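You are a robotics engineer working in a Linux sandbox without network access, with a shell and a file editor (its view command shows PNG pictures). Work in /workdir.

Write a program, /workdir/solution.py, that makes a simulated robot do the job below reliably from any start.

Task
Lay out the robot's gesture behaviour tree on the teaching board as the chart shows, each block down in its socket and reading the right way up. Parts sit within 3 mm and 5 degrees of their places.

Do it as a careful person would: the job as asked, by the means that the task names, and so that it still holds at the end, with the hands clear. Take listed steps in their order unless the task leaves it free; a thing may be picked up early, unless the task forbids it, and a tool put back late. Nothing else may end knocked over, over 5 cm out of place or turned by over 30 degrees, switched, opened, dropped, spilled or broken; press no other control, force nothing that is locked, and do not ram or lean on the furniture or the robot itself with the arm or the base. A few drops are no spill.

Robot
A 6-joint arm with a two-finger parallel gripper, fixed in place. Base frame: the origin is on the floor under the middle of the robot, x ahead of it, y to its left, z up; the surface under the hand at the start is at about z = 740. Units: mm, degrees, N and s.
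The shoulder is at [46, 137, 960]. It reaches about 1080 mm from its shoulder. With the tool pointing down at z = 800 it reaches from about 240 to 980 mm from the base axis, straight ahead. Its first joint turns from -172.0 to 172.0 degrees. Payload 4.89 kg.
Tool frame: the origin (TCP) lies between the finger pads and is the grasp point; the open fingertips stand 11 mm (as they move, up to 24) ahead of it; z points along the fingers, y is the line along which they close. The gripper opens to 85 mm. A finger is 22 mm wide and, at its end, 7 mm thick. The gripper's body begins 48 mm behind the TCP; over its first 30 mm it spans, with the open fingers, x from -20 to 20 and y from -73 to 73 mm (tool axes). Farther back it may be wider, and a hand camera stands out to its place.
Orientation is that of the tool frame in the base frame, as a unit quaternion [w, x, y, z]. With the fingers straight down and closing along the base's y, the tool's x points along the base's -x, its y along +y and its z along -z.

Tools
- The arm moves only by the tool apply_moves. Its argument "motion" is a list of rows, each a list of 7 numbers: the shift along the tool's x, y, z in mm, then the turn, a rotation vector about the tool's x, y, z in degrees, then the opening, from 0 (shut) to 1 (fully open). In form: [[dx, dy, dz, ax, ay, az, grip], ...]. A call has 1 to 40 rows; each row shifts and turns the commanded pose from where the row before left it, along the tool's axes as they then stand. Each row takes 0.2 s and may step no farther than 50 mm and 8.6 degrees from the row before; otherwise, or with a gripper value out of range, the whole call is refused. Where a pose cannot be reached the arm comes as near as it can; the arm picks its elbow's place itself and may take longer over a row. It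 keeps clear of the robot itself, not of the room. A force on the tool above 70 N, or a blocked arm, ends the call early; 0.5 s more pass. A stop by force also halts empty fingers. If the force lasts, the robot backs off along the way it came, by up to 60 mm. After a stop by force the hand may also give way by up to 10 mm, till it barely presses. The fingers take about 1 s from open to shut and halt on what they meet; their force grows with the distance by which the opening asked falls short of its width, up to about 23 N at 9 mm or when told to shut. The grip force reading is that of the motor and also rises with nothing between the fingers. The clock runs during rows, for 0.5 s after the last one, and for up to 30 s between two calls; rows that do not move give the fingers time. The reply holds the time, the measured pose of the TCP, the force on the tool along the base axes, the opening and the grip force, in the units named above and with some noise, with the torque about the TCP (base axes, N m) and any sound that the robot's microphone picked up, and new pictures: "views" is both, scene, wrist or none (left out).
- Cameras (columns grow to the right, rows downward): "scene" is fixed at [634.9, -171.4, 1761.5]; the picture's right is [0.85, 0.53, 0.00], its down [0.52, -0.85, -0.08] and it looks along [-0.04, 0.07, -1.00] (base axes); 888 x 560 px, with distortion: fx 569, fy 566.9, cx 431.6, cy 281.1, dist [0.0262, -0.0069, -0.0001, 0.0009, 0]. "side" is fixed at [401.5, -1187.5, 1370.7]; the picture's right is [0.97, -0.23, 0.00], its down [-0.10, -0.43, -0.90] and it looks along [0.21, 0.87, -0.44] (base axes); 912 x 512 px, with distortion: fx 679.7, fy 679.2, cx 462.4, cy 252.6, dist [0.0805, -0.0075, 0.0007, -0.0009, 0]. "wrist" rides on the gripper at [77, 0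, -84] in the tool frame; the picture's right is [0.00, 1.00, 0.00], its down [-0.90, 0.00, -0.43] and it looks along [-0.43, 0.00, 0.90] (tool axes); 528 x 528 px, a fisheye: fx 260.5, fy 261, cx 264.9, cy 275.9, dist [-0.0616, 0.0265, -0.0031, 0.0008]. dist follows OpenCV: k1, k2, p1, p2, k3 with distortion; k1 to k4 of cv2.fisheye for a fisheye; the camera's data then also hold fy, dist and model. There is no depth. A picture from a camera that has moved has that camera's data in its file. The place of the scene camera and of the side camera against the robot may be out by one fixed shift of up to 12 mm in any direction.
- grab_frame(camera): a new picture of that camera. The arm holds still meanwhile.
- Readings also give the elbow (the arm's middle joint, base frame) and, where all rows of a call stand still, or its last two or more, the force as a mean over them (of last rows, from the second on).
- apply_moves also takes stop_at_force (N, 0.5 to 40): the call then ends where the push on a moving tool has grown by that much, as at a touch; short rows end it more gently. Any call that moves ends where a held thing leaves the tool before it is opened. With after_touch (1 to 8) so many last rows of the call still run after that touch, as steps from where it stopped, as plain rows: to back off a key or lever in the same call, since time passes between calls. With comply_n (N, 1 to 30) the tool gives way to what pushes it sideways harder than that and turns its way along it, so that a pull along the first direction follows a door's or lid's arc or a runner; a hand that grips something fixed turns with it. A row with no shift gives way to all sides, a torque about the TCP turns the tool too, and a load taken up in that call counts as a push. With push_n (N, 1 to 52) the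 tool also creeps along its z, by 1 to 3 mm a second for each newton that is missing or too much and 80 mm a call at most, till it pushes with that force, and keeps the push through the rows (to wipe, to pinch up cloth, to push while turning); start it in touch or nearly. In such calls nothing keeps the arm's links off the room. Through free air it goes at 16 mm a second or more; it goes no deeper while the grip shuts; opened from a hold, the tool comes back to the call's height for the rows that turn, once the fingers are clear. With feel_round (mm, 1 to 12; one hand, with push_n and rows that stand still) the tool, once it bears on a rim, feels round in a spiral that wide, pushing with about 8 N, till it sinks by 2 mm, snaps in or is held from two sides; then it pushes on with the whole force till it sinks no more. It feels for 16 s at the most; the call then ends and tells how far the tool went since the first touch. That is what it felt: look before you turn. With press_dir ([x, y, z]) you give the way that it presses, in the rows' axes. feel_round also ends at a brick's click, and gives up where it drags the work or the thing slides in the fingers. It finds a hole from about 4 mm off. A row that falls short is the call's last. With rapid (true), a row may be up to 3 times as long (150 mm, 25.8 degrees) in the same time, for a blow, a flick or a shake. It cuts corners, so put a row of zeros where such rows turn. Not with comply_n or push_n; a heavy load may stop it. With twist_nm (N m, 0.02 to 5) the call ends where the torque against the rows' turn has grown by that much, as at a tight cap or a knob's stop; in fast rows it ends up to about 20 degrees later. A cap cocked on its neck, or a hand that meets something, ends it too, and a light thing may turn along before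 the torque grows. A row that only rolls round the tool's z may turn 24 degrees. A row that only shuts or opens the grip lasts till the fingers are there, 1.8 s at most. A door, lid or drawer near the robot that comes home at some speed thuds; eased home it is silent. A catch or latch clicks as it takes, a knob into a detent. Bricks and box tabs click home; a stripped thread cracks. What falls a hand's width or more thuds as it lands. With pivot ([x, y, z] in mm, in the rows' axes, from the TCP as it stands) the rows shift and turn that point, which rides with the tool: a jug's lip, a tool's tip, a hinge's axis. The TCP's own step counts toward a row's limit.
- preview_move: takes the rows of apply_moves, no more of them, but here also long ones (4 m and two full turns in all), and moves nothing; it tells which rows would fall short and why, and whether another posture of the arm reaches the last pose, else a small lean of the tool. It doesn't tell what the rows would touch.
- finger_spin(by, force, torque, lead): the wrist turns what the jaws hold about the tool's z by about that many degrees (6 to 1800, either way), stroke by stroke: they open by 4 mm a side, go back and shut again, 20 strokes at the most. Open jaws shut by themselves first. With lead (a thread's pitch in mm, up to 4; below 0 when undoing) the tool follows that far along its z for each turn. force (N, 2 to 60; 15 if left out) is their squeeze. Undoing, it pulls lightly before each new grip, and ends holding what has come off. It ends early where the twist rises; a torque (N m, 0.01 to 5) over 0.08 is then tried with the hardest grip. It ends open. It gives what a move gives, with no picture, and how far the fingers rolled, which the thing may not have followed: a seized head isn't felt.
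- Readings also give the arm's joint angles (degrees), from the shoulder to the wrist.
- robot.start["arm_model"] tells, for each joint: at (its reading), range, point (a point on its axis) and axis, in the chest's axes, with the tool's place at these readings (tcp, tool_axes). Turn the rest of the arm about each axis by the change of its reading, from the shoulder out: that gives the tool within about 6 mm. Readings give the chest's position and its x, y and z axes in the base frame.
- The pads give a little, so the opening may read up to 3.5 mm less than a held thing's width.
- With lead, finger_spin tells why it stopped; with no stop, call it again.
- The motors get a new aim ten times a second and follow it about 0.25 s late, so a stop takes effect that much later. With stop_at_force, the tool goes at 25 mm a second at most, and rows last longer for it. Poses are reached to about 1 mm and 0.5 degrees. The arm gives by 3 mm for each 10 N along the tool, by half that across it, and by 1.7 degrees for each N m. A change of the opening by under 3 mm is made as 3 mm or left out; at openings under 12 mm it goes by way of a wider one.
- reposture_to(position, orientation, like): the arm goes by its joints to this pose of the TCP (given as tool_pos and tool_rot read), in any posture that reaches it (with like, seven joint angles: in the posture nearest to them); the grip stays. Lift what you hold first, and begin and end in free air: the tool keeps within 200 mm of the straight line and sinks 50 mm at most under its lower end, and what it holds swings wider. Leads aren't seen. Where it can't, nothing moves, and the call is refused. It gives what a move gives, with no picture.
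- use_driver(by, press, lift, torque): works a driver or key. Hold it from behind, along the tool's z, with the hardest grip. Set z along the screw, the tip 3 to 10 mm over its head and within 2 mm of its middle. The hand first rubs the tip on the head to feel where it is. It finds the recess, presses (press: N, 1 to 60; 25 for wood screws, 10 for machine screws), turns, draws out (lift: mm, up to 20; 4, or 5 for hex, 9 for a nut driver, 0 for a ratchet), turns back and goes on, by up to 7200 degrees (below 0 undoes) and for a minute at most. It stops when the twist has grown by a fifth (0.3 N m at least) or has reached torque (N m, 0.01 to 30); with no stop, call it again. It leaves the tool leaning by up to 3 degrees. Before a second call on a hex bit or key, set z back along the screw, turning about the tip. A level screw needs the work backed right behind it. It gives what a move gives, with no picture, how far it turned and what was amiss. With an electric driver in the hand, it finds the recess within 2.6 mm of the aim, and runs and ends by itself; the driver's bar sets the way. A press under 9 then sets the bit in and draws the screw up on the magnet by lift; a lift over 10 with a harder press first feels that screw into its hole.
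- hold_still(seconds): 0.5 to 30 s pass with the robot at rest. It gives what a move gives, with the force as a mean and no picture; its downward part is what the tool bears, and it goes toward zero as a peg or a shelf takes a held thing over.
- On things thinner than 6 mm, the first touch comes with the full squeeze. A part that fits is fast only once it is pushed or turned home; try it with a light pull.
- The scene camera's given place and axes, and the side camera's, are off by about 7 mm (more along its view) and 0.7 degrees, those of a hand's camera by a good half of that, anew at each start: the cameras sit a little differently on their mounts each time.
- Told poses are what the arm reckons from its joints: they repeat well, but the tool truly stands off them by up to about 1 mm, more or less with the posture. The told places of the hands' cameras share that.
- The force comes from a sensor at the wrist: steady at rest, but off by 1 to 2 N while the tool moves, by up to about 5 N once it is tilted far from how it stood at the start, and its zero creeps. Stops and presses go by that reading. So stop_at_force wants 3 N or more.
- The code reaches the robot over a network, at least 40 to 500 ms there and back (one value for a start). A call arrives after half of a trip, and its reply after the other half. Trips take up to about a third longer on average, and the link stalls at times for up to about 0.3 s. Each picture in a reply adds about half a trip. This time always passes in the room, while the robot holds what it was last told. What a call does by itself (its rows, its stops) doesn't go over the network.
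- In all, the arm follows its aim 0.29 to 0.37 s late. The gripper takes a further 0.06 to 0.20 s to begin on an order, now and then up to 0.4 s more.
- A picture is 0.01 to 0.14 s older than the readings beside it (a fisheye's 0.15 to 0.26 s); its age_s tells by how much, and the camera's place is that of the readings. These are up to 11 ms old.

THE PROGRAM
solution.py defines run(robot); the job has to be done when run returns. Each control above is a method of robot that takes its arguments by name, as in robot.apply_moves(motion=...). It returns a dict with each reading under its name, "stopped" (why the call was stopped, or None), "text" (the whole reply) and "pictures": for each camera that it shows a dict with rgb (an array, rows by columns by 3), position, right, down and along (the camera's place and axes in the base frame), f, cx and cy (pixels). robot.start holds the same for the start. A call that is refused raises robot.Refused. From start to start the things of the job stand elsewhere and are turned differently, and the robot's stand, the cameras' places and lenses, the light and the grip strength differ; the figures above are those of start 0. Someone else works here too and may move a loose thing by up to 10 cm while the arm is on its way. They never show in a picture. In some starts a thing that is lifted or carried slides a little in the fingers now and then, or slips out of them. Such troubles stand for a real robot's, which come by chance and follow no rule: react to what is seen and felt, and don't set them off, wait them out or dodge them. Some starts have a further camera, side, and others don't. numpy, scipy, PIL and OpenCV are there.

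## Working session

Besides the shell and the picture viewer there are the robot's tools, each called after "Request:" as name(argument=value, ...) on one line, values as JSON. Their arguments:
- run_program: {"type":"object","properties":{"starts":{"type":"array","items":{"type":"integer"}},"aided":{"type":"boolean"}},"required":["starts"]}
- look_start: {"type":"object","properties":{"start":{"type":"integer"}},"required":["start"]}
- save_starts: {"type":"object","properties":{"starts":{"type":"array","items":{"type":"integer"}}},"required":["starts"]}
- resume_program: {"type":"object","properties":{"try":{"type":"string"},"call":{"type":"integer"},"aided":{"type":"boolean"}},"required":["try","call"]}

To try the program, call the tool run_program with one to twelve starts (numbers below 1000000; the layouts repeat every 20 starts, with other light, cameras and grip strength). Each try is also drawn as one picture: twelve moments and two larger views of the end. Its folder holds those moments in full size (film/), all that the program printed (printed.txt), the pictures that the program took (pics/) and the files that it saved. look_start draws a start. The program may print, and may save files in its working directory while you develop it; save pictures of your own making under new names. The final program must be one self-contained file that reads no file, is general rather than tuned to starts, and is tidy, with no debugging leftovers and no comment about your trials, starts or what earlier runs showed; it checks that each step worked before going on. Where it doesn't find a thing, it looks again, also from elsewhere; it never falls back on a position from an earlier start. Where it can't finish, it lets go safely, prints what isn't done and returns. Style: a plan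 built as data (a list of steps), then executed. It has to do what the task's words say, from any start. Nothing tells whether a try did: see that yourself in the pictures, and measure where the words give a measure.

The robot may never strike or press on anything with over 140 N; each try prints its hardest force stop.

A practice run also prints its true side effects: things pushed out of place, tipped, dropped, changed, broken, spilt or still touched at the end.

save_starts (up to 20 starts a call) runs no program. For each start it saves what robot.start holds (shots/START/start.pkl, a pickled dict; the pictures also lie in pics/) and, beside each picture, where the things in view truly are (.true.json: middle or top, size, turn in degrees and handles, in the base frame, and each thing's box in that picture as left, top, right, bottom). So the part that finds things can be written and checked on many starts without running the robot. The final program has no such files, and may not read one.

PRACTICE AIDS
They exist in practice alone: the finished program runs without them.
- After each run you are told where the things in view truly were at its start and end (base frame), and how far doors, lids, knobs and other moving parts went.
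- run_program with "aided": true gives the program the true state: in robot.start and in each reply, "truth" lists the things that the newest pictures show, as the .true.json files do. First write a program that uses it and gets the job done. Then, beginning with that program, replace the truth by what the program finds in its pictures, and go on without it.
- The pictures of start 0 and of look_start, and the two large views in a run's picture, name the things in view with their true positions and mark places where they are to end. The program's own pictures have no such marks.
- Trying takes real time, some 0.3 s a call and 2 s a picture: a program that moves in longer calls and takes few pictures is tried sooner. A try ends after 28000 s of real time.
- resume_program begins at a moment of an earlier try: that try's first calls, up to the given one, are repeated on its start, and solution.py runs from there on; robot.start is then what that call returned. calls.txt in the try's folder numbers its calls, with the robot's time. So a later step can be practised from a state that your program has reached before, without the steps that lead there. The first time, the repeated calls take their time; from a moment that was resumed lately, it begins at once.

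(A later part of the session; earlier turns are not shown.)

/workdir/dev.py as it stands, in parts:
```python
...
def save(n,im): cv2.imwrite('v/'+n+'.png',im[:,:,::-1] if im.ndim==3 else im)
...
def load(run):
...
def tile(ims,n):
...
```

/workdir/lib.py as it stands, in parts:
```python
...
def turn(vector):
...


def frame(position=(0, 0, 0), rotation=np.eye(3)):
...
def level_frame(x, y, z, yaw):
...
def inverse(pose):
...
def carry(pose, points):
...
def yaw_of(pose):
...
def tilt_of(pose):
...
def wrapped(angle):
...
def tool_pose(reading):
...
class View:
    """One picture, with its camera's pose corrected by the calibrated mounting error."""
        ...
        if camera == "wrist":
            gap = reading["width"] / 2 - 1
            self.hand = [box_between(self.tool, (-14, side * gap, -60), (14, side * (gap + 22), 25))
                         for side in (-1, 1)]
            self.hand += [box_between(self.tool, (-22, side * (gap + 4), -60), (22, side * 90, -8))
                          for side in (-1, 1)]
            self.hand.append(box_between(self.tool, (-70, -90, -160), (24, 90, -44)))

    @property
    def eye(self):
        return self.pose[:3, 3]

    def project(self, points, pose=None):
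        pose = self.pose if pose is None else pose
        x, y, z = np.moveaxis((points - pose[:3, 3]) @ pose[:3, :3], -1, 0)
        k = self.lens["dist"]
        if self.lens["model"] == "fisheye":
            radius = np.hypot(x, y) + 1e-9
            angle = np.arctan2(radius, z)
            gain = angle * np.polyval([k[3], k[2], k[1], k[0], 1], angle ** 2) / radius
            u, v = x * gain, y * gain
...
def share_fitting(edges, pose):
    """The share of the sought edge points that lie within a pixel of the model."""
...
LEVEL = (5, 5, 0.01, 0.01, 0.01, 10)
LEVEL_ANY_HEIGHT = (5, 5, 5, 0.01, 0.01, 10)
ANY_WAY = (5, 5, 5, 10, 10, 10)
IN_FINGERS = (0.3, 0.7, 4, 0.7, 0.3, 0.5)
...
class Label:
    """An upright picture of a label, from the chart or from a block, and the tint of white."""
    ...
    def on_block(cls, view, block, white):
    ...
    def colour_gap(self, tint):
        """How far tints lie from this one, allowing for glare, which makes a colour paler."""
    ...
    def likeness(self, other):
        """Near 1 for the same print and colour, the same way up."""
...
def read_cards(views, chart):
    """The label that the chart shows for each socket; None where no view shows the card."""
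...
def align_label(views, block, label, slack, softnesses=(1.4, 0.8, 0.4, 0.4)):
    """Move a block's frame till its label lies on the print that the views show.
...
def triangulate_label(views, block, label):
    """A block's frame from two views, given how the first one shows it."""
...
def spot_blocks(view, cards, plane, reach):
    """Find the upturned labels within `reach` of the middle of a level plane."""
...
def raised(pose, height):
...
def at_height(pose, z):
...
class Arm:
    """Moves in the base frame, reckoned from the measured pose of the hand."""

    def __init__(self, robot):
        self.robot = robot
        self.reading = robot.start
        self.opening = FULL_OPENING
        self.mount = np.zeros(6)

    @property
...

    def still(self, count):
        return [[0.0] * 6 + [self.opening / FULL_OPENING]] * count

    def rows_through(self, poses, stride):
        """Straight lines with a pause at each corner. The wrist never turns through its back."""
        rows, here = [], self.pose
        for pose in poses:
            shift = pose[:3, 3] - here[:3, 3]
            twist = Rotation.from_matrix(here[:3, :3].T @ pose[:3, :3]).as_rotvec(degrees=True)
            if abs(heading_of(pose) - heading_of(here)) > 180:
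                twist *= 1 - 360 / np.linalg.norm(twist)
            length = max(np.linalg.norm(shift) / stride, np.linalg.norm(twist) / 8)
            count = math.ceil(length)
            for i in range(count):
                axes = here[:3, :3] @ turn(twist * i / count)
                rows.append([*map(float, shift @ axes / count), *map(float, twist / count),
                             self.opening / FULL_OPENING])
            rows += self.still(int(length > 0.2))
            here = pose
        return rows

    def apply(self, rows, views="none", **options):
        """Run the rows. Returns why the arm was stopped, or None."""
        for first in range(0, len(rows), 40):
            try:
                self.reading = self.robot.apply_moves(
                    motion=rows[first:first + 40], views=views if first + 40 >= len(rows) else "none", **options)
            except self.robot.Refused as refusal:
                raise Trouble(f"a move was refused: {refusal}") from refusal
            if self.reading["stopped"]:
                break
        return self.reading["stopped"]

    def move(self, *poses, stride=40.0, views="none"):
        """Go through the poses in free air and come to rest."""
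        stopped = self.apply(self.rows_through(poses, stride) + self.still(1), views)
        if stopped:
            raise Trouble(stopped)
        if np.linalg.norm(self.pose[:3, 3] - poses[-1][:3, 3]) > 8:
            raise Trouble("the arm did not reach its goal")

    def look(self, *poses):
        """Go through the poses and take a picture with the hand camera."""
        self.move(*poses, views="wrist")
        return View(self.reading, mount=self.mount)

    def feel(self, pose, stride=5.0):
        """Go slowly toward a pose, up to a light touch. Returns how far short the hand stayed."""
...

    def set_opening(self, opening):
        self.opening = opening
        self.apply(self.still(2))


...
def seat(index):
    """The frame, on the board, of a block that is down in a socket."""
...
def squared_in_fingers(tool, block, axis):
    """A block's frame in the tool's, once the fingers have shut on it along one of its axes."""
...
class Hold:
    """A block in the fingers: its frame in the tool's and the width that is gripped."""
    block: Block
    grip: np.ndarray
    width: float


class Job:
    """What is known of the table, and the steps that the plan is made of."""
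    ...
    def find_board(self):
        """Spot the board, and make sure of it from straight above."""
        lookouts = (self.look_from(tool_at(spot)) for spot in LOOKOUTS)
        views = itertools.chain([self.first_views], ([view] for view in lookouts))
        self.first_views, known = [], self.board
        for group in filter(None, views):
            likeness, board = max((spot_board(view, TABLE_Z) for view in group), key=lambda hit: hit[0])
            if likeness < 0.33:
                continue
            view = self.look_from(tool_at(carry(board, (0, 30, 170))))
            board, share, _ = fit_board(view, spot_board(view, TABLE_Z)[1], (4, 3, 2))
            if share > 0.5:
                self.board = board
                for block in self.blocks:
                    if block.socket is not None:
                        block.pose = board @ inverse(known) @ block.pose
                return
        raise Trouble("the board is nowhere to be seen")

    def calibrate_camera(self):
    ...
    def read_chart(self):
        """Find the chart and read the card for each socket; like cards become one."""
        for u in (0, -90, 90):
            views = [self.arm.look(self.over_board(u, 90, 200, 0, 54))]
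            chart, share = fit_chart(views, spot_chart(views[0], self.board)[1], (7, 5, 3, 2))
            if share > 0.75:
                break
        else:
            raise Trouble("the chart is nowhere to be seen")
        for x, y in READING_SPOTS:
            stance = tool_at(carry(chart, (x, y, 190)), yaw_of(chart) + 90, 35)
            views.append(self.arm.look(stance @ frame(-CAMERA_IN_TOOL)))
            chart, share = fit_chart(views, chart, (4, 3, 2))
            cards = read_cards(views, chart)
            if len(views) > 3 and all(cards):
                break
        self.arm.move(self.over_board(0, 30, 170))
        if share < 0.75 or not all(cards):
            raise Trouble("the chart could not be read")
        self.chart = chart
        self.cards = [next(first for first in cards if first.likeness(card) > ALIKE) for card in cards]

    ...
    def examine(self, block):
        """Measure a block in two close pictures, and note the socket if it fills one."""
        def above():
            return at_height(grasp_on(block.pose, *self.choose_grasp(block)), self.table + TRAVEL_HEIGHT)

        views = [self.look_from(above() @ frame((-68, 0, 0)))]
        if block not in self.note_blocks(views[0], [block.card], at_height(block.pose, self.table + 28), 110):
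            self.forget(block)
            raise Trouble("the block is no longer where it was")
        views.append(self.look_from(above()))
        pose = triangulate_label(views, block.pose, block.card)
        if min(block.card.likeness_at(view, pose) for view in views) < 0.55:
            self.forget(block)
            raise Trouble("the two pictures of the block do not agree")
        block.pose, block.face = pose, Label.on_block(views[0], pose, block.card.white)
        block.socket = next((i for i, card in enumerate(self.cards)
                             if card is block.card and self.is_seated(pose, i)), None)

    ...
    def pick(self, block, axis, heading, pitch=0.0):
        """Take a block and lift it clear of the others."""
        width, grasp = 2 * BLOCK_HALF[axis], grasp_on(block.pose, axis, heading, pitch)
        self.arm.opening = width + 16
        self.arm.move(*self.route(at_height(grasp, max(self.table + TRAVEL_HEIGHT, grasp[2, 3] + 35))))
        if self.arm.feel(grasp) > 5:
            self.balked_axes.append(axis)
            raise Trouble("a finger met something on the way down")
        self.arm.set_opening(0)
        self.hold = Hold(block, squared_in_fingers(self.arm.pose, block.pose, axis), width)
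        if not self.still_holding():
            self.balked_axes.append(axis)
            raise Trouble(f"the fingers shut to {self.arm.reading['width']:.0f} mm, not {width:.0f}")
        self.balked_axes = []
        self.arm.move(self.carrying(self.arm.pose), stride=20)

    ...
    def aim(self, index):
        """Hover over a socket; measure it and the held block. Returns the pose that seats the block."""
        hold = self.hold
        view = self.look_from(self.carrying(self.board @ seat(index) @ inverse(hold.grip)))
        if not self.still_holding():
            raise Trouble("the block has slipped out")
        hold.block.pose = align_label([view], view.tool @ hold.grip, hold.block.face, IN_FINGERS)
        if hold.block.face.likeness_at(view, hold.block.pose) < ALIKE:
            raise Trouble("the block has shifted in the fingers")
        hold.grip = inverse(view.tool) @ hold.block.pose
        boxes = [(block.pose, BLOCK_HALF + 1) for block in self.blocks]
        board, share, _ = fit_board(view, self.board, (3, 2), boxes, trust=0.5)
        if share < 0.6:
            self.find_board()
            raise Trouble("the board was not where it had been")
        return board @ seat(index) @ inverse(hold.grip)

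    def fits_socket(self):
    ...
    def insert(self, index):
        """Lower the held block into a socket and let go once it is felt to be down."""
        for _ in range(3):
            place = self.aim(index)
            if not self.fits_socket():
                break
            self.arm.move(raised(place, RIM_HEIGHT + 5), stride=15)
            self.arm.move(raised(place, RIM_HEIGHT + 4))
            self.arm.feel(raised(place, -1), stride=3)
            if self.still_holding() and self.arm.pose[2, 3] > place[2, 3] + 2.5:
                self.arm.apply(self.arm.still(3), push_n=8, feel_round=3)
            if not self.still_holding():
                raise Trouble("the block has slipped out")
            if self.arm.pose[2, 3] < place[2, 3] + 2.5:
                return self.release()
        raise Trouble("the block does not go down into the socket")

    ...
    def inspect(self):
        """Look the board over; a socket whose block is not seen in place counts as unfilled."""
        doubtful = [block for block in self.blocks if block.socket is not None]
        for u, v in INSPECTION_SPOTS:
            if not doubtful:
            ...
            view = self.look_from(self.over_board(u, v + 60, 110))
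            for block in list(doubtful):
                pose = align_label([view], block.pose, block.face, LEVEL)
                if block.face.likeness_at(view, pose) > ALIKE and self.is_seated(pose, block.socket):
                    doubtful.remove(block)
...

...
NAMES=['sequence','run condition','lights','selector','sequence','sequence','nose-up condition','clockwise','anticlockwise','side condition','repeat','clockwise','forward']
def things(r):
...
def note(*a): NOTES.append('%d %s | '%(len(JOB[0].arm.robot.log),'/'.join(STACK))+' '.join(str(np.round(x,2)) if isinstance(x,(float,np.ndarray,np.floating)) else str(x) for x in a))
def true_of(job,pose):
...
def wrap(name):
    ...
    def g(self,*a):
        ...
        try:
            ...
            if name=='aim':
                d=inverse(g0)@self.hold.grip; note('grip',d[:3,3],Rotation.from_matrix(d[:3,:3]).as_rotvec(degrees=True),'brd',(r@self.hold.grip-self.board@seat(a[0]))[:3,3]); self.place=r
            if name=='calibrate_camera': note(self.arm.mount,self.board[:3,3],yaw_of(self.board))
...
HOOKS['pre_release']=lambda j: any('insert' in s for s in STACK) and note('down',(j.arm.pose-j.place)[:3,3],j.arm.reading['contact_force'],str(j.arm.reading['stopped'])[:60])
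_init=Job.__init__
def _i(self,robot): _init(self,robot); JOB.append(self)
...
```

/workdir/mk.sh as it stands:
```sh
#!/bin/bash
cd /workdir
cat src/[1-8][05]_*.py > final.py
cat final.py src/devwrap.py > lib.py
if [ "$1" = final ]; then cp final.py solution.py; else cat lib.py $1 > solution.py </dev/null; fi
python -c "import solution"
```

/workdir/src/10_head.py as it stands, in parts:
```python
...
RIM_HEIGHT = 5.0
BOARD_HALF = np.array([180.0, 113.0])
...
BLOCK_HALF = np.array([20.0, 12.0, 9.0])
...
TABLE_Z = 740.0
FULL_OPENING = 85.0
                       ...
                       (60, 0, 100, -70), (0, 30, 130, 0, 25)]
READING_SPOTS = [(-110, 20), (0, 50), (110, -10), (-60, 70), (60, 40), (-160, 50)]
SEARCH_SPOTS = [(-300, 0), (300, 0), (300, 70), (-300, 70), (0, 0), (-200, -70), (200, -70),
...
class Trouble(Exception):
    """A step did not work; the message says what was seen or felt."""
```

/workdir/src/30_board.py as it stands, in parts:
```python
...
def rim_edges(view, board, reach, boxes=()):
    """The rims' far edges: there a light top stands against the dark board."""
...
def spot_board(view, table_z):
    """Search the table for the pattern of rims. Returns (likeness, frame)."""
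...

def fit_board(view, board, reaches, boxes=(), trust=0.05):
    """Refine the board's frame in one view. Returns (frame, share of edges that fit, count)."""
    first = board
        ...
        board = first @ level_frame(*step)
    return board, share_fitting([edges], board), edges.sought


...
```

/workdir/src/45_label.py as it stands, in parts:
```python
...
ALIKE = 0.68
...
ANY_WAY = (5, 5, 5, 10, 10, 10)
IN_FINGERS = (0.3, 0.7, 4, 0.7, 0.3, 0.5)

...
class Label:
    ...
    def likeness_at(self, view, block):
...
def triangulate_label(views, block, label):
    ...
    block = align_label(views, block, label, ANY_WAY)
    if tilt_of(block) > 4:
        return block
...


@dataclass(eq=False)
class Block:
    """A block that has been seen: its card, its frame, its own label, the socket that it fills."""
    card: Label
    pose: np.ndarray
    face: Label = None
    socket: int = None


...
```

View /workdir/v/a.png

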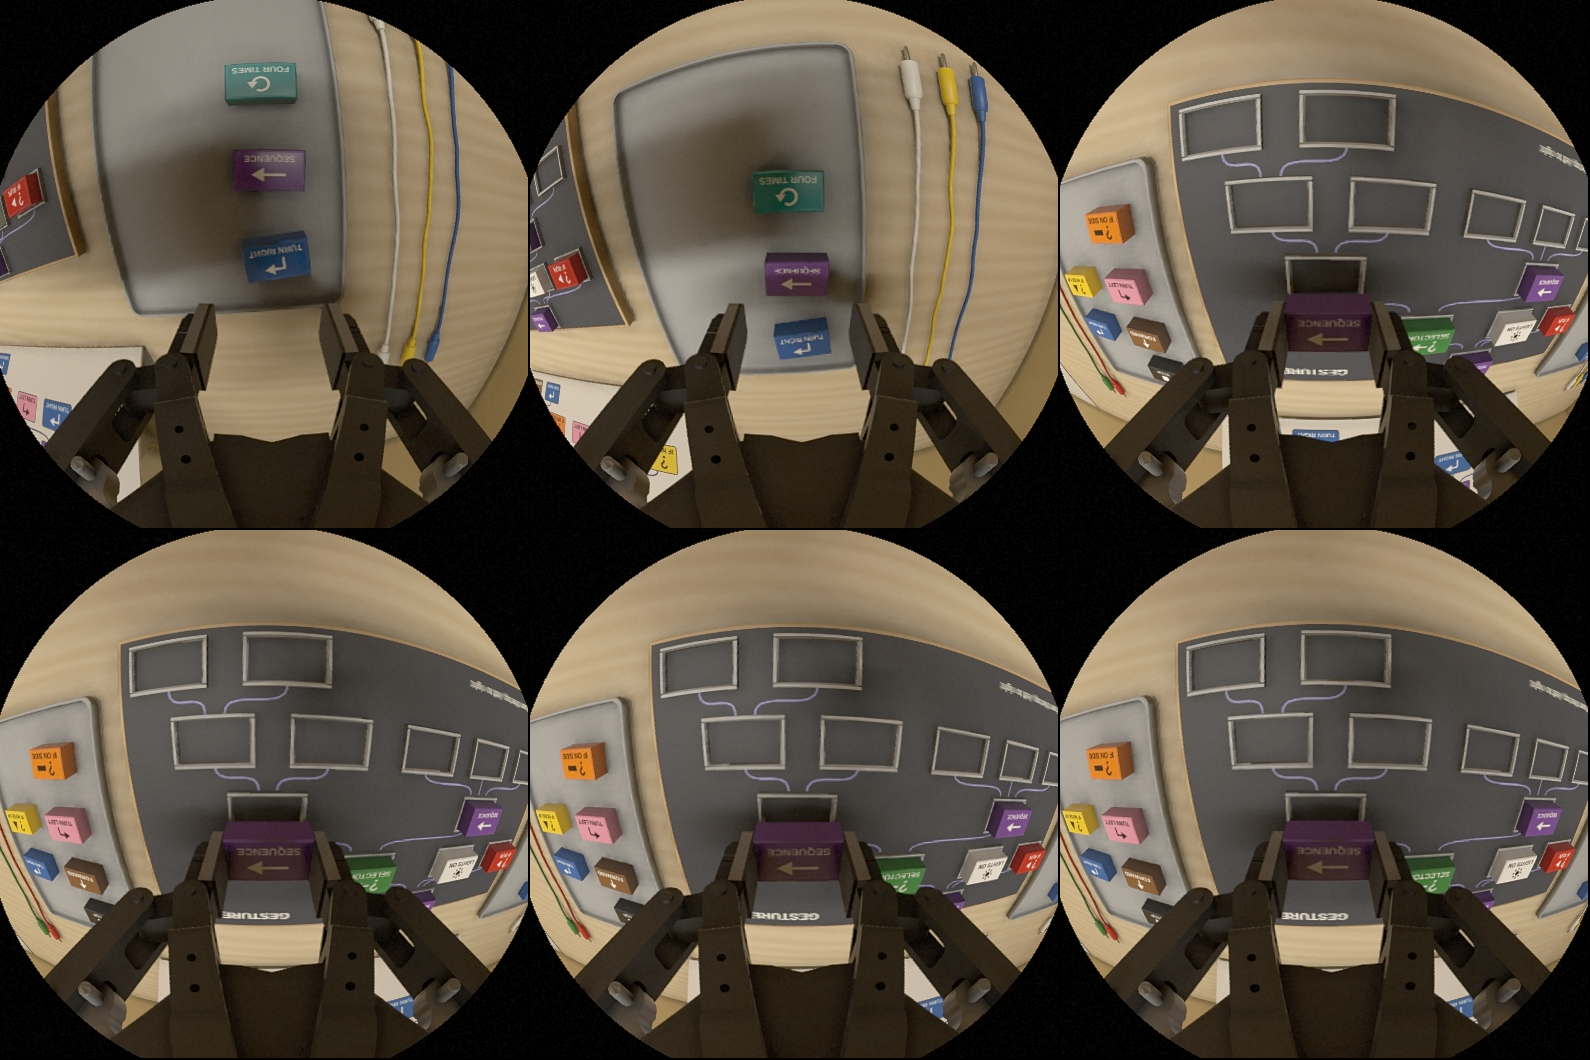

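```bash
cd /workdir && cat >> dev.py <<'E'
def loadjob(run):
    import lib
    m,b,c,K=pickle.load(open(run+'/job.pkl','rb'))
    return m,b,c,[lib.Label(*k) for k in K]
E
cat > t14.py <<'E'
from lib import *
from dev import *
run='runs/005_start14'
L=load(run); mount,board,chart,K=loadjob(run)
for i in range(160,186): print(i,L[i][0],L[i][2]['tool_pos'],L[i][2]['width'],[(x['centre'],x['yaw']) for x in things(L[i][2]) if 'seq' in x['name'] and (x['centre'][0]<480 or x['centre'][2]>770)])
V=[View(L[i][2],mount=mount) for i in (177,178)]
b=spot_blocks(V[0],[K[0]],frame((*V[0].eye[:2],760)),60)[0]
p=triangulate_label(V,b.pose,K[0]); face=Label.on_block(V[0],p,K[0].white)
g=squared_in_fingers(tool_pose(L[181][2]),p,0); h=View(L[183][2],mount=mount)
q=align_label([h],h.tool@g,face,IN_FINGERS); o=Label.on_block(h,q,face.white)
print(p[:3,3],g[:3,3],(inverse(h.tool)@q)[:3,3],face.likeness(o),face.colour_gap(o.tint),face.tint,o.tint,K[0].tint,K[0].likeness(o))
save('a',tile([cv2.resize(x,None,fx=3,fy=3) for x in (face.rgb,o.rgb*2,K[0].rgb)],3))
# tracking
L=load('runs/005_start5'); cmd=tool_pose(L[0][2])
for i,(t,k,r) in enumerate(L[1:62],1):
    for row in k['motion']: cmd=cmd@frame(row[:3])@frame(rotation=turn(row[3:6]))
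    m=tool_pose(r); e=m[:3,3]-cmd[:3,3]
    if i>16: print(i,t,e.round(1),Rotation.from_matrix(m[:3,:3]@cmd[:3,:3].T).as_rotvec(degrees=True).round(2),(m-tool_pose(L[i-1][2]))[:3,3].round(0),'STOP' if r['stopped'] else '')
    if r['stopped']: cmd=m
E
python t14.py
```

```text
160 free_hand/park [406.1, -174.6, 768.4] 40.0 [([407.0, -175.0, 749.0], -87.0)]
161 free_hand/park/release [406.1, -174.5, 768.4] 51.6 [([407.0, -174.0, 749.0], -87.0)]
162 free_hand/park/release [406.0, -174.4, 824.2] 51.6 [([407.0, -174.0, 749.0], -87.0)]
163 free_hand/release [406.1, -174.5, 824.2] 51.6 [([407.0, -174.0, 749.0], -87.0)]
164 fill5/examine [474.5, -170.4, 824.2] 51.6 [([407.0, -174.0, 749.0], -87.0)]
165 fill5/examine [406.1, -173.8, 824.3] 51.6 [([407.0, -174.0, 749.0], -87.0)]
166 fill5/pick [406.9, -174.3, 824.5] 55.7 [([407.0, -174.0, 749.0], -87.0)]
167 fill5/pick [406.8, -174.9, 767.8] 55.7 [([407.0, -174.0, 749.0], -87.0)]
168 fill5/pick [406.8, -174.9, 767.9] 40.0 [([407.0, -175.0, 749.0], -87.0)]
169 fill5/pick [406.2, -174.3, 810.8] 40.0 [([406.0, -174.0, 792.0], -87.0)]
170 fill5/insert5/aim5 [597.7, -255.3, 811.7] 40.0 [([598.0, -255.0, 793.0], -87.0)]
171 free_hand [597.6, -255.4, 811.8] 40.0 [([597.0, -255.0, 793.0], -87.0)]
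172 free_hand/park [405.3, -174.9, 809.6] 40.0 [([405.0, -175.0, 791.0], -87.0)]
173 free_hand/park [405.5, -175.2, 767.8] 40.0 [([405.0, -175.0, 749.0], -87.0)]
174 free_hand/park/release [405.4, -175.1, 767.8] 51.6 [([405.0, -175.0, 749.0], -87.0)]
175 free_hand/park/release [405.0, -175.0, 823.8] 51.6 [([405.0, -175.0, 749.0], -87.0)]
176 free_hand/release [405.2, -175.0, 824.8] 51.6 [([405.0, -175.0, 749.0], -87.0)]
177 fill5/examine [472.9, -171.5, 824.3] 51.6 [([405.0, -175.0, 749.0], -87.0)]
178 fill5/examine [405.3, -174.6, 824.0] 51.6 [([405.0, -175.0, 749.0], -87.0)]
179 fill5/pick [405.3, -174.6, 824.0] 55.7 [([405.0, -175.0, 749.0], -87.0)]
180 fill5/pick [404.7, -175.3, 767.8] 55.7 [([405.0, -175.0, 749.0], -87.0)]
181 fill5/pick [404.7, -175.3, 768.0] 40.0 [([405.0, -175.0, 749.0], -86.0)]
182 fill5/pick [404.8, -175.2, 811.8] 40.0 [([405.0, -175.0, 793.0], -86.0)]
183 fill5/insert5/aim5 [596.8, -255.2, 812.0] 40.0 [([597.0, -255.0, 793.0], -87.0)]
184 free_hand [596.8, -255.2, 812.1] 40.0 [([597.0, -255.0, 793.0], -87.0)]
185 free_hand/park [404.9, -174.5, 810.9] 40.0 [([406.0, -175.0, 792.0], -87.0)]
[ 404.88 -174.6   748.56] [-0.26  0.   19.45] [-6.36  0.71 24.65] 0.5018798095099823 0.23359686 [-0.04 -0.09  0.13] [ 0.17 -0.15 -0.01] [ 0.   -0.32  0.31] 0.6171294336783918
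17 fill0/examine [ 0.3 -0.5 -0.7] [0.07 0.   0.09] [ 20. 542. -45.] 
18 fill0/examine [ 0.1 -0.5 -0.2] [ 0.18  0.23 -0.32] [-70.  -1.   1.] 
19 fill0/pick [-0.1 -0.3  0.3] [-0.16  0.23  0.12] [0. 0. 0.] 
20 fill0/pick [-0.1 -0.8 -0.3] [ 0.18  0.12 -0.01] [  0.  -0. -55.] 
21 fill0/pick [-0.1 -0.8 -0.2] [0.18 0.12 0.11] [0. 0. 0.] 
22 fill0/pick [ 0.2 -0.5  0.4] [ 0.18  0.12 -0.01] [ 0.  0. 41.] 
23 fill0/insert0/aim0 [-0.5 -0.4  0. ] [ 0.18  0.12 -0.17] [  -3. -203.   -1.] 
24 fill0/insert0 [-0.9 -0.3  0.3] [-0.07 -0.15 -0.27] [  1.  -1. -21.] 
25 fill0/insert0 [ 0.2 -0.3 -0.5] [ 0.13 -0.07 -0.36] [ 1.  0. -2.] 
26 fill0/insert0 [ 0.3 -0.1  1.8] [ 0.33  0.02 -0.46] [-1.  0. -7.] STOP
27 fill0/insert0/release [0. 0. 0.] [0. 0. 0.] [0. 0. 0.] 
28 fill0/insert0/release [-0.4 -0.1 -0.1] [0. 0. 0.] [-0. -0. 43.] 
29 fill0/examine [-0.3  0.6 -0.2] [-0.12  0.11 -0.04] [68.  4.  0.] 
30 fill0/examine [-0.4  0.3 -0.2] [-0.11 -0.23 -0.03] [-69.  -4.  -0.] 
31 fill1/examine [ 0.  -0.3 -0.3] [ 0.12 -0.23 -0.02] [-39. 206.   1.] 
32 fill1/examine [ 0.  -0.3 -0.1] [0.11 0.   0.03] [-69.  -2.  -0.] 
33 fill1/pick [-0.3 -0.4 -0.8] [ 0.   -0.23  0.1 ] [-0. -0. -1.] 
34 fill1/pick [ 0.  -0.3  0.7] [-0.11 -0.46  0.17] [  0.   0. -51.] 
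35 fill1/pick [-0.6 -0.8 -0.3] [-0.23 -0.    0.17] [-1. -0. -1.] 
36 fill1/pick [-1.  -0.6  0.1] [-0.23 -0.    0.17] [-0.  0. 40.] 
37 fill1/insert1/aim1 [-0.5 -0.5  0.2] [-0.22 -0.01  0.  ] [  59. -105.   -1.] 
38 fill1/insert1 [-0.7 -0.3  0.7] [ 0.18  0.06 -0.06] [ -1.   0. -19.] 
39 fill1/insert1 [-0.  -0.5 -0.1] [ 0.13 -0.11 -0.12] [ 1. -0. -2.] 
40 fill1/insert1 [-0.3 -1.2  1.2] [ 0.09 -0.27 -0.18] [-1. -1. -8.] 
41 fill1/insert1/release [-0.1 -1.   0.2] [ 0.09 -0.27 -0.18] [ 0.  0. -1.] 
42 fill1/insert1/release [-0.5 -0.7 -0.2] [-0.03 -0.28 -0.18] [-0.  0. 43.] 
43 fill1/examine [-0.2 -0.1  0. ] [-0.03 -0.05 -0.31] [69.  3.  0.] 
44 fill1/examine [-0.3 -0.3 -0.1] [-0.04  0.18 -0.15] [-68.  -4.   0.] 
45 fill2/examine [-0.2 -0.1  0.2] [ 0.19  0.07 -0.17] [ 64. 111.   1.] 
46 fill2/examine [-0.5 -0.8 -0.1] [-0.14 -0.28  0.12] [-68.  -5.  -1.] 
47 fill2/pick [-0.3 -0.8  0.5] [ 0.09 -0.27 -0.01] [0. 1. 1.] 
48 fill2/pick [-0.1 -0.  -0. ] [ 0.32 -0.27 -0.14] [ -0.   1. -54.] 
49 fill2/pick [-0.1 -0.1  0.2] [ 0.2  -0.16 -0.14] [ 0. -0.  0.] 
50 fill2/pick [-0.5 -0.3  0.1] [ 0.2  -0.16 -0.14] [-0.  0. 40.] 
51 fill2/insert2/aim2 [-0.2 -0.7  0.1] [-0.14 -0.05  0.16] [   7. -176.    1.] 
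52 fill2/insert2 [-0.2 -0.2  0.6] [-0.28 -0.24  0.09] [ -1.   1. -20.] 
53 fill2/insert2 [-0.2 -0.7 -0.1] [ 0.03 -0.08  0.03] [-0. -1. -2.] 
54 fill2/insert2 [-0.2 -1.   1.5] [-0.11 -0.16  0.08] [ 0.  0. -8.] 
55 fill2/insert2/release [-0.2 -0.9  0.4] [-0.11 -0.16  0.08] [ 0.  0. -1.] 
56 fill2/insert2/release [-0.4 -0.6  0.6] [-0.11 -0.16  0.08] [-0.  0. 44.] 
57 fill2/examine [-0.1 -0.4  0.4] [-0.1  -0.39 -0.16] [68.  3. -1.] 
58 fill2/examine [-0.8 -0.7  0.5] [ 0.12 -0.04  0.12] [-69.  -4.   1.] 
59 fill3/examine [-0.2 -1.1  0. ] [ 0.23 -0.04 -0.2 ] [ -48. -412.   -0.] 
60 fill3/examine [-0.5 -0.7 -0.2] [ 0.01 -0.04  0.12] [-68.  -4.  -1.] 
61 fill3/pick [-0.2 -0.3 -0.4] [-0.22 -0.05 -0.03] [1. 0. 0.] 
```

View /workdir/v/a.png

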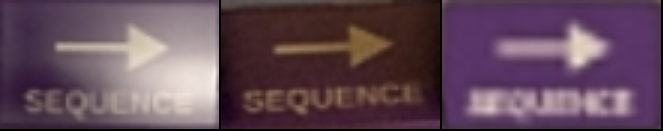

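```bash
cd /workdir && cat > t15.py <<'E'
from lib import *
from dev import *
run='runs/005_start14'
L=load(run); mount,board,chart,K=loadjob(run)
V=[View(r,mount=mount) for t,k,r in L if t=='read_chart' and r.get('pictures')]
C=read_cards(V,chart)
save('a',np.vstack([tile([cv2.resize(v.rgb,(396,396),interpolation=cv2.INTER_AREA) for v in V[:4]],4)[:,:1554],tile([cv2.resize(c.rgb,(220,129)) for c in C],7)]))
E
python t15.py
```

```text
(no output)
```

View /workdir/v/a.png

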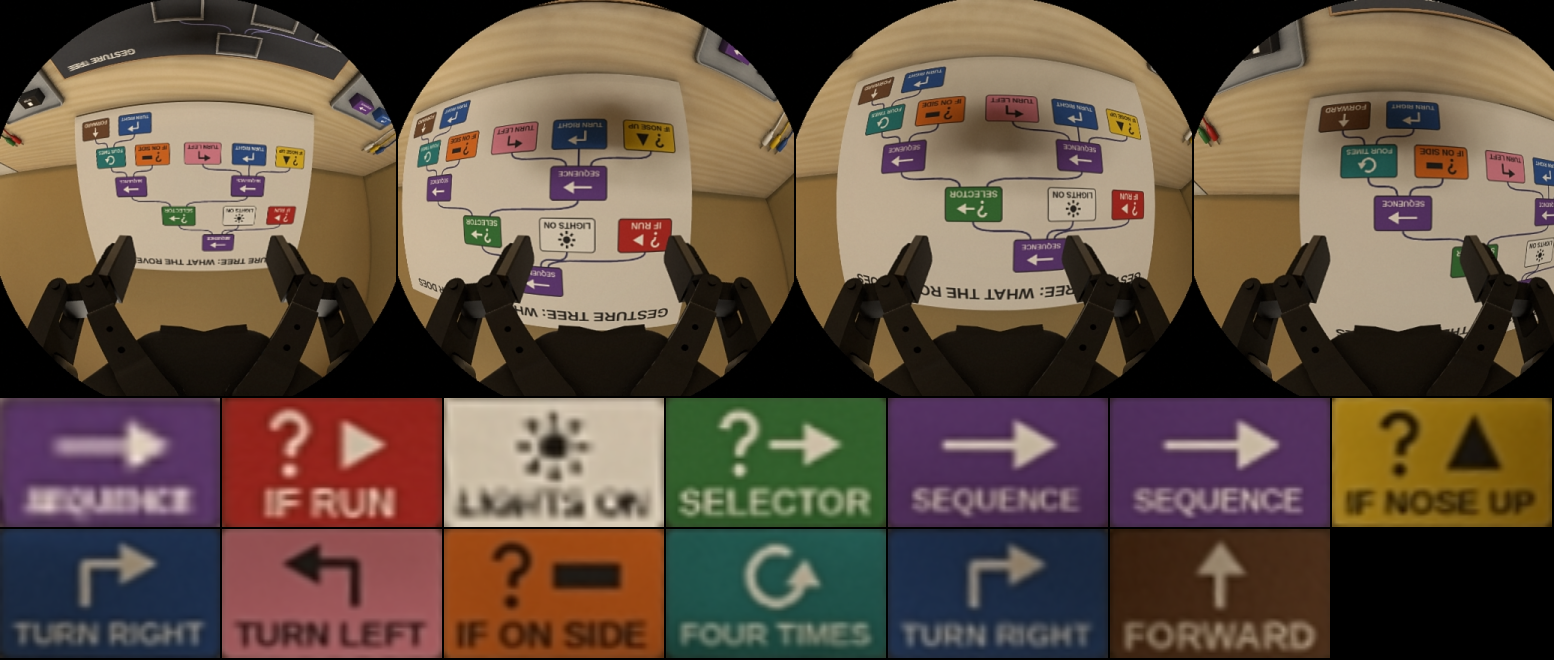

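```bash
cd /workdir && cat > t16.py <<'E'
from lib import *
from dev import *
import sys
res={}
for run in sys.argv[1:]:
    L=load(run); mount,board,chart,K=loadjob(run)
    if '005' in run:
        V=[View(r,mount=mount) for t,k,r in L if t=='read_chart' and r.get('pictures')]
        K=read_cards(V,chart); K[0]=K[4]
    idx=[i for i,(t,k,r) in enumerate(L[:-1]) if t.endswith('examine') and L[i+1][0]==t and r.get('pictures') and r['tool_pos'][0]>L[i+1][2]['tool_pos'][0]+50]
    for i in idx:
        V=[View(L[j][2],mount=mount) for j in (i,i+1)]
        t=min(things(L[i+1][2]),key=lambda t:np.linalg.norm(t['centre']-V[1].tool[:3,3])+1000*('block' not in t['name'][-5:]))
        if t['tilt']>1 or np.linalg.norm((t['centre']-V[1].tool[:3,3])[:2])>5 or t['centre'][2]==749: continue
        card=K[NAMES.index(t['name'][:-6])]
        p0=level_frame(*t['centre'],t['yaw'])
        p0=align_label(V[:1],p0,card,LEVEL)
        a=align_label(V,p0,card,ANY_WAY); b=align_label(V,p0,card,LEVEL_ANY_HEIGHT)
        face=Label.on_block(V[0],b,card.white)
        c=align_label(V,b,face,LEVEL_ANY_HEIGHT,(.8,.4,.4)); d=align_label(V,b,face,ANY_WAY,(.8,.4,.4))
        e=align_label(V,b,card,(5,5,5,3,3,10),(.4,.4))
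        for n,p in zip('abcde',(a,b,c,d,e)): res.setdefault(n,[]).append([*(p[:3,3]-t['centre']),tilt_of(p)])
for n,r in res.items(): r=np.array(r); print(n,len(r),r.mean(0),r.std(0),np.abs(r-r.mean(0)).max(0))
E
python t16.py runs/005_start5 runs/005_start14
```

```text
a 60 [-0.35  0.23 -0.53  1.4 ] [0.36 0.37 0.44 0.68] [1.24 0.84 1.02 1.91]
b 60 [-0.3   0.16 -0.52  0.  ] [0.3  0.35 0.45 0.  ] [0.8  0.7  1.06 0.  ]
c 60 [-0.3   0.22 -0.58  0.  ] [0.3  0.38 0.47 0.  ] [0.79 0.83 1.15 0.  ]
d 60 [-0.19  0.22 -0.57  1.28] [0.38 0.41 0.47 0.78] [1.17 1.02 1.13 2.16]
e 60 [-0.35  0.23 -0.53  1.36] [0.36 0.37 0.44 0.67] [1.23 0.84 1.02 1.87]
```

```bash
cd /workdir && python - <<'E'
def sub(path,*pairs):
    s=open(path).read()
    for a,b in zip(pairs[::2],pairs[1::2]):
        assert s.count(a)==1,(path,a,s.count(a))
        s=s.replace(a,b)
    open(path,'w').write(s)
sub('src/10_head.py','READING_SPOTS = [(-110, 20), (0, 50), (110, -10), (-60, 70), (60, 40), (-160, 50)]',
 'READING_SPOTS = [(-90, -10), (-120, 70), (-20, 90), (100, -10), (-160, 30), (20, 30)]')
sub('src/45_label.py','IN_FINGERS = (0.3, 0.7, 4, 0.7, 0.3, 0.5)','IN_FINGERS = (0.3, 0.5, 4, 0.7, 0.3, 0.3)',
'if tilt_of(block) > 4:','if tilt_of(block) > 6:',
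'''@dataclass(eq=False)
class Block''','''def follow_slide(view, grip, label):
    """A held block's frame in the tool's, allowing for a slide since its label was pictured."""
    block = max((view.tool @ frame((0, 0, slide)) @ grip for slide in range(-6, 11)),
                key=lambda pose: label.likeness_at(view, pose))
    return inverse(view.tool) @ align_label([view], block, label, IN_FINGERS, (0.6, 0.4, 0.4))


@dataclass(eq=False)
class Block''',
'''its card, its frame, its own label, the socket that it fills."""''','''its card on the chart, its frame and the socket that it fills."""''',
'    face: Label = None\n','')
sub('src/30_board.py','''def fit_board(view, board, reaches, boxes=(), trust=0.05):
    """Refine the board's frame in one view. Returns (frame, share of edges that fit, count)."""''',
'''def fit_board(view, board, reaches, boxes=(), trust=0.05):
    """Refine the board's frame in one view. Returns (frame, share of edges that fit)."""''',
'return board, share_fitting([edges], board), edges.sought','return board, share_fitting([edges], board)')
sub('src/60_arm.py','''    """Moves in the base frame, reckoned from the measured pose of the hand."""''',
'''    """Moves in the base frame. `aim` is the pose that the hand holds, less its scatter."""''',
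'''        self.opening = FULL_OPENING
''','''        self.aim = self.pose
        self.opening = FULL_OPENING
''',
'rows, here = [], self.pose','rows, here = [], self.aim',
'''            if self.reading["stopped"]:
                break
        return''','''            self.aim = self.pose
            if self.reading["stopped"]:
                break
        return''',
'''        if np.linalg.norm(self.pose[:3, 3] - poses[-1][:3, 3]) > 8:
            raise Trouble("the arm did not reach its goal")
''','''        miss = self.pose[:3, 3] - poses[-1][:3, 3]
        if np.linalg.norm(miss) > 8:
            raise Trouble("the arm did not reach its goal")
        if np.linalg.norm(miss) < 1.5:
            self.aim = frame(-0.7 * miss) @ self.pose
''',
'''    def set_opening(self, opening):
        self.opening = opening
        self.apply(self.still(2))
''','''    def set_opening(self, opening, views="none"):
        self.opening = opening
        self.apply(self.still(2), views)
''',
'''    def still(self, count):''','''    @property
    def view(self):
        return View(self.reading, mount=self.mount)

    def still(self, count):''',
'''        return View(self.reading, mount=self.mount)

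    def feel''','''        return self.view

    def feel''')
sub('src/70_job.py','''its frame in the tool's and the width that is gripped."""''','''its frame in the tool's, the width gripped, its label as gripped."""''',
'    width: float\n','    width: float\n    label: Label\n',
'self.first_views, known = [], self.board','self.first_views = []',
'''            board, share, _ = fit_board(view, spot_board(view, TABLE_Z)[1], (4, 3, 2))
            if share > 0.5:
                self.board = board
                for block in self.blocks:
                    if block.socket is not None:
                        block.pose = board @ inverse(known) @ block.pose
                return
        raise Trouble("the board is nowhere to be seen")
''','''            board, share = fit_board(view, spot_board(view, TABLE_Z)[1], (4, 3, 2))
            if share > 0.5:
                return self.shift_board(board)
        raise Trouble("the board is nowhere to be seen")

    def shift_board(self, board):
        """Note where the board lies now; the blocks in its sockets go with it."""
        self.board = board if self.board is None else at_height(board, self.board[2, 3])
        for block in self.blocks:
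            if block.socket is not None:
                block.pose = self.board @ seat(block.socket)

    def track_board(self, view):
        """The board lies loose, so it is measured anew in each picture that relies on it."""
        boxes = [(block.pose, BLOCK_HALF + 1) for block in self.blocks]
        board, share = fit_board(view, self.board, (6, 3, 2), boxes, trust=np.array([0.3, 0.3, 3, 0.5]))
        if share < 0.6:
            self.find_board()
            raise Trouble("the board was not where it had been")
        self.shift_board(board)
''',
'if len(views) > 3 and all(cards):','if len(views) > 4 and all(cards):',
'''        block.pose, block.face = pose, Label.on_block(views[0], pose, block.card.white)
''','''        block.pose = pose
        if (np.abs(carry(inverse(self.board), pose[:3, 3])[:2]) < BOARD_HALF).all():
            self.track_board(views[0])
''',
'''        self.arm.set_opening(0)
        self.hold = Hold(block, squared_in_fingers(self.arm.pose, block.pose, axis), width)
''','''        self.arm.set_opening(0, views="wrist")
        grip = squared_in_fingers(self.arm.pose, block.pose, axis)
        self.hold = Hold(block, grip, width, Label.on_block(self.arm.view, self.arm.pose @ grip, block.card.white))
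''',
'''        hold.block.pose = align_label([view], view.tool @ hold.grip, hold.block.face, IN_FINGERS)
        if hold.block.face.likeness_at(view, hold.block.pose) < ALIKE:
            raise Trouble("the block has shifted in the fingers")
        hold.grip = inverse(view.tool) @ hold.block.pose
        boxes = [(block.pose, BLOCK_HALF + 1) for block in self.blocks]
        board, share, _ = fit_board(view, self.board, (3, 2), boxes, trust=0.5)
        if share < 0.6:
            self.find_board()
            raise Trouble("the board was not where it had been")
        return board @ seat(index) @ inverse(hold.grip)
''','''        grip = follow_slide(view, hold.grip, hold.label)
        if min(label.likeness_at(view, view.tool @ grip) for label in (hold.label, hold.block.card)) < 0.5:
            raise Trouble("the block does not sit in the fingers as it should")
        hold.grip, hold.block.pose = grip, view.tool @ grip
        self.track_board(view)
        return self.board @ seat(index) @ inverse(grip)
''',
'''            self.arm.move(raised(place, RIM_HEIGHT + 5), stride=15)
            self.arm.move(raised(place, RIM_HEIGHT + 4))
''','''            self.arm.move(raised(place, RIM_HEIGHT + 5), stride=15)
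''',
'''            for block in list(doubtful):
                pose = align_label([view], block.pose, block.face, LEVEL)
                if block.face.likeness_at(view, pose) > ALIKE''','''            self.track_board(view)
            for block in list(doubtful):
                pose = align_label([view], block.pose, block.card, LEVEL)
                if block.card.likeness_at(view, pose) > ALIKE''')
sub('src/devwrap.py',"""'brd',(r@self.hold.grip-self.board@seat(a[0]))[:3,3]); self.place=r""",
"""'lk',self.hold.label.likeness_at(self.arm.view,self.hold.block.pose),self.hold.block.card.likeness_at(self.arm.view,self.hold.block.pose),'err',(lambda t:t and self.hold.block.pose[:3,3]-t['centre'])(true_of(self,self.hold.block.pose))); self.place=r""",
"_init=Job.__init__","""_fb=fit_board
def fit_board(view,board,reaches,boxes=(),trust=.05):
    r=_fb(view,board,reaches,boxes,trust)
    if JOB and len(boxes): note('board',(r[0]-board)[:3,3],wrapped(yaw_of(r[0])-yaw_of(board)),r[1],rim_edges(view,r[0],2,boxes).sought)
    return r
_init=Job.__init__""")
open('sub.py','w').write('''def sub(path,*pairs):
    s=open(path).read()
    for a,b in zip(pairs[::2],pairs[1::2]):
        assert s.count(a)==1,(path,a,s.count(a))
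        s=s.replace(a,b)
    open(path,'w').write(s)
''')
E
./mk.sh
```

```text
(no output)
```

Request:
run_program(starts=[14,9,7,10], aided=true)

```text
start 14: the program ran to its end; ended at 759 s after 284 calls; force stops 0; side effects: none; picture: runs/006_start14/film.png
truly, at the start (base frame, mm): teaching board middle [595.0, -167.0, 749.0], turned -87.0 degrees; sequence block middle [551.0, 102.0, 753.0], turned -91.0 degrees; run condition block middle [606.0, 101.0, 753.0], turned -90.0 degrees; lights block middle [661.0, 99.0, 753.0], turned -88.0 degrees; selector block middle [563.0, -492.0, 753.0], turned -87.0 degrees; sequence block middle [663.0, 171.0, 753.0], turned -97.0 degrees; sequence block middle [716.0, 98.0, 753.0], turned -91.0 degrees; nose-up condition block middle [618.0, -492.0, 753.0], turned -89.0 degrees; clockwise block middle [673.0, -492.0, 753.0], turned -93.0 degrees; anticlockwise block middle [618.0, -420.0, 753.0], turned -89.0 degrees; side condition block middle [563.0, -420.0, 753.0], turned -92.0 degrees; repeat block middle [608.0, 173.0, 753.0], turned -95.0 degrees; clockwise block middle [718.0, 170.0, 753.0], turned -87.0 degrees; forward block middle [673.0, -420.0, 753.0], turned -93.0 degrees
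truly, at the end (base frame, mm): teaching board middle [595.0, -167.0, 749.0], turned -87.0 degrees; sequence block middle [592.0, -87.0, 763.0], turned -87.0 degrees; run condition block middle [633.0, -25.0, 763.0], turned -87.0 degrees; lights block middle [408.0, -177.0, 749.0], turned -87.0 degrees; selector block middle [641.0, -185.0, 763.0], turned -87.0 degrees; sequence block middle [600.0, -257.0, 763.0], turned -87.0 degrees; sequence block middle [683.0, -123.0, 763.0], turned -87.0 degrees; nose-up condition block middle [543.0, -24.0, 763.0], turned -87.0 degrees; clockwise block middle [509.0, -251.0, 763.0], turned -87.0 degrees; anticlockwise block middle [550.0, -154.0, 763.0], turned -87.0 degrees; side condition block middle [553.0, -224.0, 763.0], turned -87.0 degrees; repeat block middle [556.0, -289.0, 763.0], turned -87.0 degrees; clockwise block middle [547.0, -89.0, 763.0], turned -87.0 degrees; forward block middle [512.0, -316.0, 763.0], turned -87.0 degrees; block tray middle [645.0, -456.0, 746.0], turned -90.0 degrees; stop block middle [728.0, -420.0, 753.0], turned -94.0 degrees
fill socket 3: the block does not sit in the fingers as it should
fill socket 3: the block is no longer where it was
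fill socket 3: the block is no longer where it was
fill socket 3: the block is no longer where it was
fill socket 3: the block is no longer where it was
fill socket 3: the block is no longer where it was
fill socket 3: the block is no longer where it was
fill socket 3: the block is no longer where it was
fill socket 3: the block is no longer where it was
fill socket 3: the block is no longer where it was
fill socket 3: the block is no longer where it was
fill socket 3: the block is no longer where it was
fill socket 3: the block is no longer where it was
fill socket 3: the block is no longer where it was
fill socket 3: the block is no longer where it was
fill socket 3: the block is no longer where it was
fill socket 3: the block is no longer where it was
fill socket 3: the block is no longer where it was
fill socket 3: the block is no longer where it was
fill socket 3: the block is no longer where it was
fill socket 3: the block is no longer where it was
fill socket 3: the block is no longer where it was
fill socket 3: the block is no longer where it was
fill socket 3: the block is no longer where it was
Not done: sockets [3] lack their blocks.
TRUTH [(2, ([408.0, -177.0, 749.0], 0, -87.0))] cpu 170

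start 9: the program ran to its end; ended at 462 s after 194 calls; force stops 0; side effects: none; picture: runs/006_start9/film.png
truly, at the start (base frame, mm): teaching board middle [657.0, -158.0, 749.0], turned -95.0 degrees; sequence block middle [613.0, 100.0, 753.0], turned -89.0 degrees; run condition block middle [668.0, 100.0, 753.0], turned -88.0 degrees; lights block middle [723.0, 100.0, 753.0], turned -87.0 degrees; selector block middle [624.0, -491.0, 753.0], turned -85.0 degrees; sequence block middle [723.0, 172.0, 753.0], turned -95.0 degrees; sequence block middle [778.0, 100.0, 753.0], turned -90.0 degrees; nose-up condition block middle [679.0, -490.0, 753.0], turned -87.0 degrees; clockwise block middle [734.0, -488.0, 753.0], turned -92.0 degrees; anticlockwise block middle [677.0, -418.0, 753.0], turned -87.0 degrees; side condition block middle [622.0, -419.0, 753.0], turned -90.0 degrees; repeat block middle [668.0, 172.0, 753.0], turned -94.0 degrees; clockwise block middle [778.0, 172.0, 753.0], turned -85.0 degrees; forward block middle [732.0, -416.0, 753.0], turned -92.0 degrees; node tray middle [695.0, 136.0, 746.0], turned -90.0 degrees
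truly, at the end (base frame, mm): teaching board middle [656.0, -160.0, 749.0], turned -95.0 degrees; sequence block middle [664.0, -81.0, 763.0], turned -95.0 degrees; run condition block middle [713.0, -25.0, 763.0], turned -95.0 degrees; lights block middle [707.0, -95.0, 763.0], turned -96.0 degrees; selector block middle [699.0, -184.0, 763.0], turned -95.0 degrees; sequence block middle [648.0, -249.0, 763.0], turned -96.0 degrees; sequence block middle [750.0, -129.0, 763.0], turned -95.0 degrees; nose-up condition block middle [624.0, -11.0, 763.0], turned -95.0 degrees; clockwise block middle [558.0, -232.0, 763.0], turned -95.0 degrees; anticlockwise block middle [612.0, -141.0, 763.0], turned -95.0 degrees; side condition block middle [606.0, -210.0, 763.0], turned -95.0 degrees; repeat block middle [600.0, -276.0, 763.0], turned -95.0 degrees; clockwise block middle [619.0, -76.0, 763.0], turned -95.0 degrees; forward block middle [553.0, -296.0, 763.0], turned -96.0 degrees; node tray middle [695.0, 136.0, 746.0], turned -90.0 degrees; block tray middle [705.0, -453.0, 746.0], turned -88.0 degrees
All blocks are in their sockets.
TRUTH ok cpu 28

start 7: the program ran to its end; ended at 552 s after 214 calls; force stops 0; side effects: none; picture: runs/006_start7/film.png
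truly, at the start (base frame, mm): teaching board middle [658.0, -116.0, 749.0], turned -92.0 degrees; sequence block middle [551.0, 150.0, 753.0], turned -89.0 degrees; run condition block middle [606.0, 150.0, 753.0], turned -88.0 degrees; lights block middle [661.0, 150.0, 753.0], turned -87.0 degrees; selector block middle [563.0, -442.0, 753.0], turned -87.0 degrees; sequence block middle [661.0, 222.0, 753.0], turned -95.0 degrees; sequence block middle [716.0, 150.0, 753.0], turned -90.0 degrees; nose-up condition block middle [618.0, -442.0, 753.0], turned -89.0 degrees; clockwise block middle [673.0, -442.0, 753.0], turned -94.0 degrees; anticlockwise block middle [618.0, -370.0, 753.0], turned -89.0 degrees; side condition block middle [563.0, -370.0, 753.0], turned -92.0 degrees; repeat block middle [606.0, 222.0, 753.0], turned -94.0 degrees; clockwise block middle [716.0, 222.0, 753.0], turned -86.0 degrees; forward block middle [673.0, -370.0, 753.0], turned -93.0 degrees; white jack plug middle [532.0, 311.0, 746.0], turned -90.0 degrees; yellow jack plug middle [532.0, 341.0, 746.0], turned -90.0 degrees
truly, at the end (base frame, mm): teaching board middle [656.0, -117.0, 749.0], turned -93.0 degrees; sequence block middle [660.0, -37.0, 763.0], turned -93.0 degrees; run condition block middle [708.0, 21.0, 763.0], turned -93.0 degrees; lights block middle [705.0, -49.0, 763.0], turned -93.0 degrees; selector block middle [700.0, -139.0, 763.0], turned -93.0 degrees; sequence block middle [652.0, -207.0, 763.0], turned -93.0 degrees; sequence block middle [748.0, -81.0, 763.0], turned -93.0 degrees; nose-up condition block middle [618.0, 30.0, 763.0], turned -92.0 degrees; clockwise block middle [563.0, -193.0, 763.0], turned -93.0 degrees; anticlockwise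 block middle [612.0, -101.0, 763.0], turned -93.0 degrees; side condition block middle [608.0, -170.0, 763.0], turned -93.0 degrees; repeat block middle [605.0, -235.0, 763.0], turned -92.0 degrees; clockwise block middle [615.0, -35.0, 763.0], turned -92.0 degrees; forward block middle [560.0, -258.0, 763.0], turned -93.0 degrees; tree chart middle [906.0, -112.0, 873.0], turned -90.0 degrees; stop block middle [728.0, -370.0, 753.0], turned -94.0 degrees
fill socket 9: stopped in row 9: the held thing left the tool; the commanded pose is now the measured one
fill socket 13: the board was not where it had been
fill socket 13: the board was not where it had been
All blocks are in their sockets.
TRUTH ok cpu 41

start 10: the program ran to its end; ended at 554 s after 195 calls; force stops 0; side effects: none; picture: runs/006_start10/film.png
truly, at the start (base frame, mm): teaching board middle [622.0, 26.0, 749.0], turned -89.0 degrees; sequence block middle [513.0, 300.0, 753.0], turned -89.0 degrees; run condition block middle [568.0, 300.0, 753.0], turned -88.0 degrees; lights block middle [623.0, 300.0, 753.0], turned -87.0 degrees; selector block middle [513.0, -292.0, 753.0], turned -87.0 degrees; sequence block middle [623.0, 372.0, 753.0], turned -95.0 degrees; sequence block middle [678.0, 300.0, 753.0], turned -90.0 degrees; nose-up condition block middle [568.0, -292.0, 753.0], turned -89.0 degrees; clockwise block middle [623.0, -292.0, 753.0], turned -93.0 degrees; anticlockwise block middle [568.0, -220.0, 753.0], turned -89.0 degrees; side condition block middle [513.0, -220.0, 753.0], turned -92.0 degrees; repeat block middle [568.0, 372.0, 753.0], turned -94.0 degrees; clockwise block middle [678.0, 372.0, 753.0], turned -85.0 degrees; forward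 block middle [623.0, -220.0, 753.0], turned -93.0 degrees; red jack plug middle [482.0, -381.0, 746.0], turned -90.0 degrees; green jack plug middle [482.0, -409.0, 746.0], turned -90.0 degrees
truly, at the end (base frame, mm): teaching board middle [621.0, 28.0, 749.0], turned -89.0 degrees; sequence block middle [620.0, 107.0, 763.0], turned -89.0 degrees; run condition block middle [664.0, 168.0, 763.0], turned -89.0 degrees; lights block middle [665.0, 98.0, 763.0], turned -89.0 degrees; selector block middle [667.0, 8.0, 763.0], turned -89.0 degrees; sequence block middle [623.0, -62.0, 763.0], turned -89.0 degrees; sequence block middle [711.0, 69.0, 763.0], turned -89.0 degrees; nose-up condition block middle [574.0, 171.0, 763.0], turned -89.0 degrees; clockwise block middle [533.0, -54.0, 763.0], turned -89.0 degrees; anticlockwise block middle [576.0, 41.0, 763.0], turned -89.0 degrees; side condition block middle [577.0, -28.0, 763.0], turned -89.0 degrees; repeat block middle [579.0, -93.0, 763.0], turned -88.0 degrees; clockwise block middle [575.0, 107.0, 763.0], turned -89.0 degrees; forward block middle [534.0, -119.0, 763.0], turned -89.0 degrees; tree chart middle [850.0, 40.0, 873.0], turned -90.0 degrees; stop block middle [678.0, -220.0, 753.0], turned -94.0 degrees
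All blocks are in their sockets.
TRUTH ok cpu 35
```

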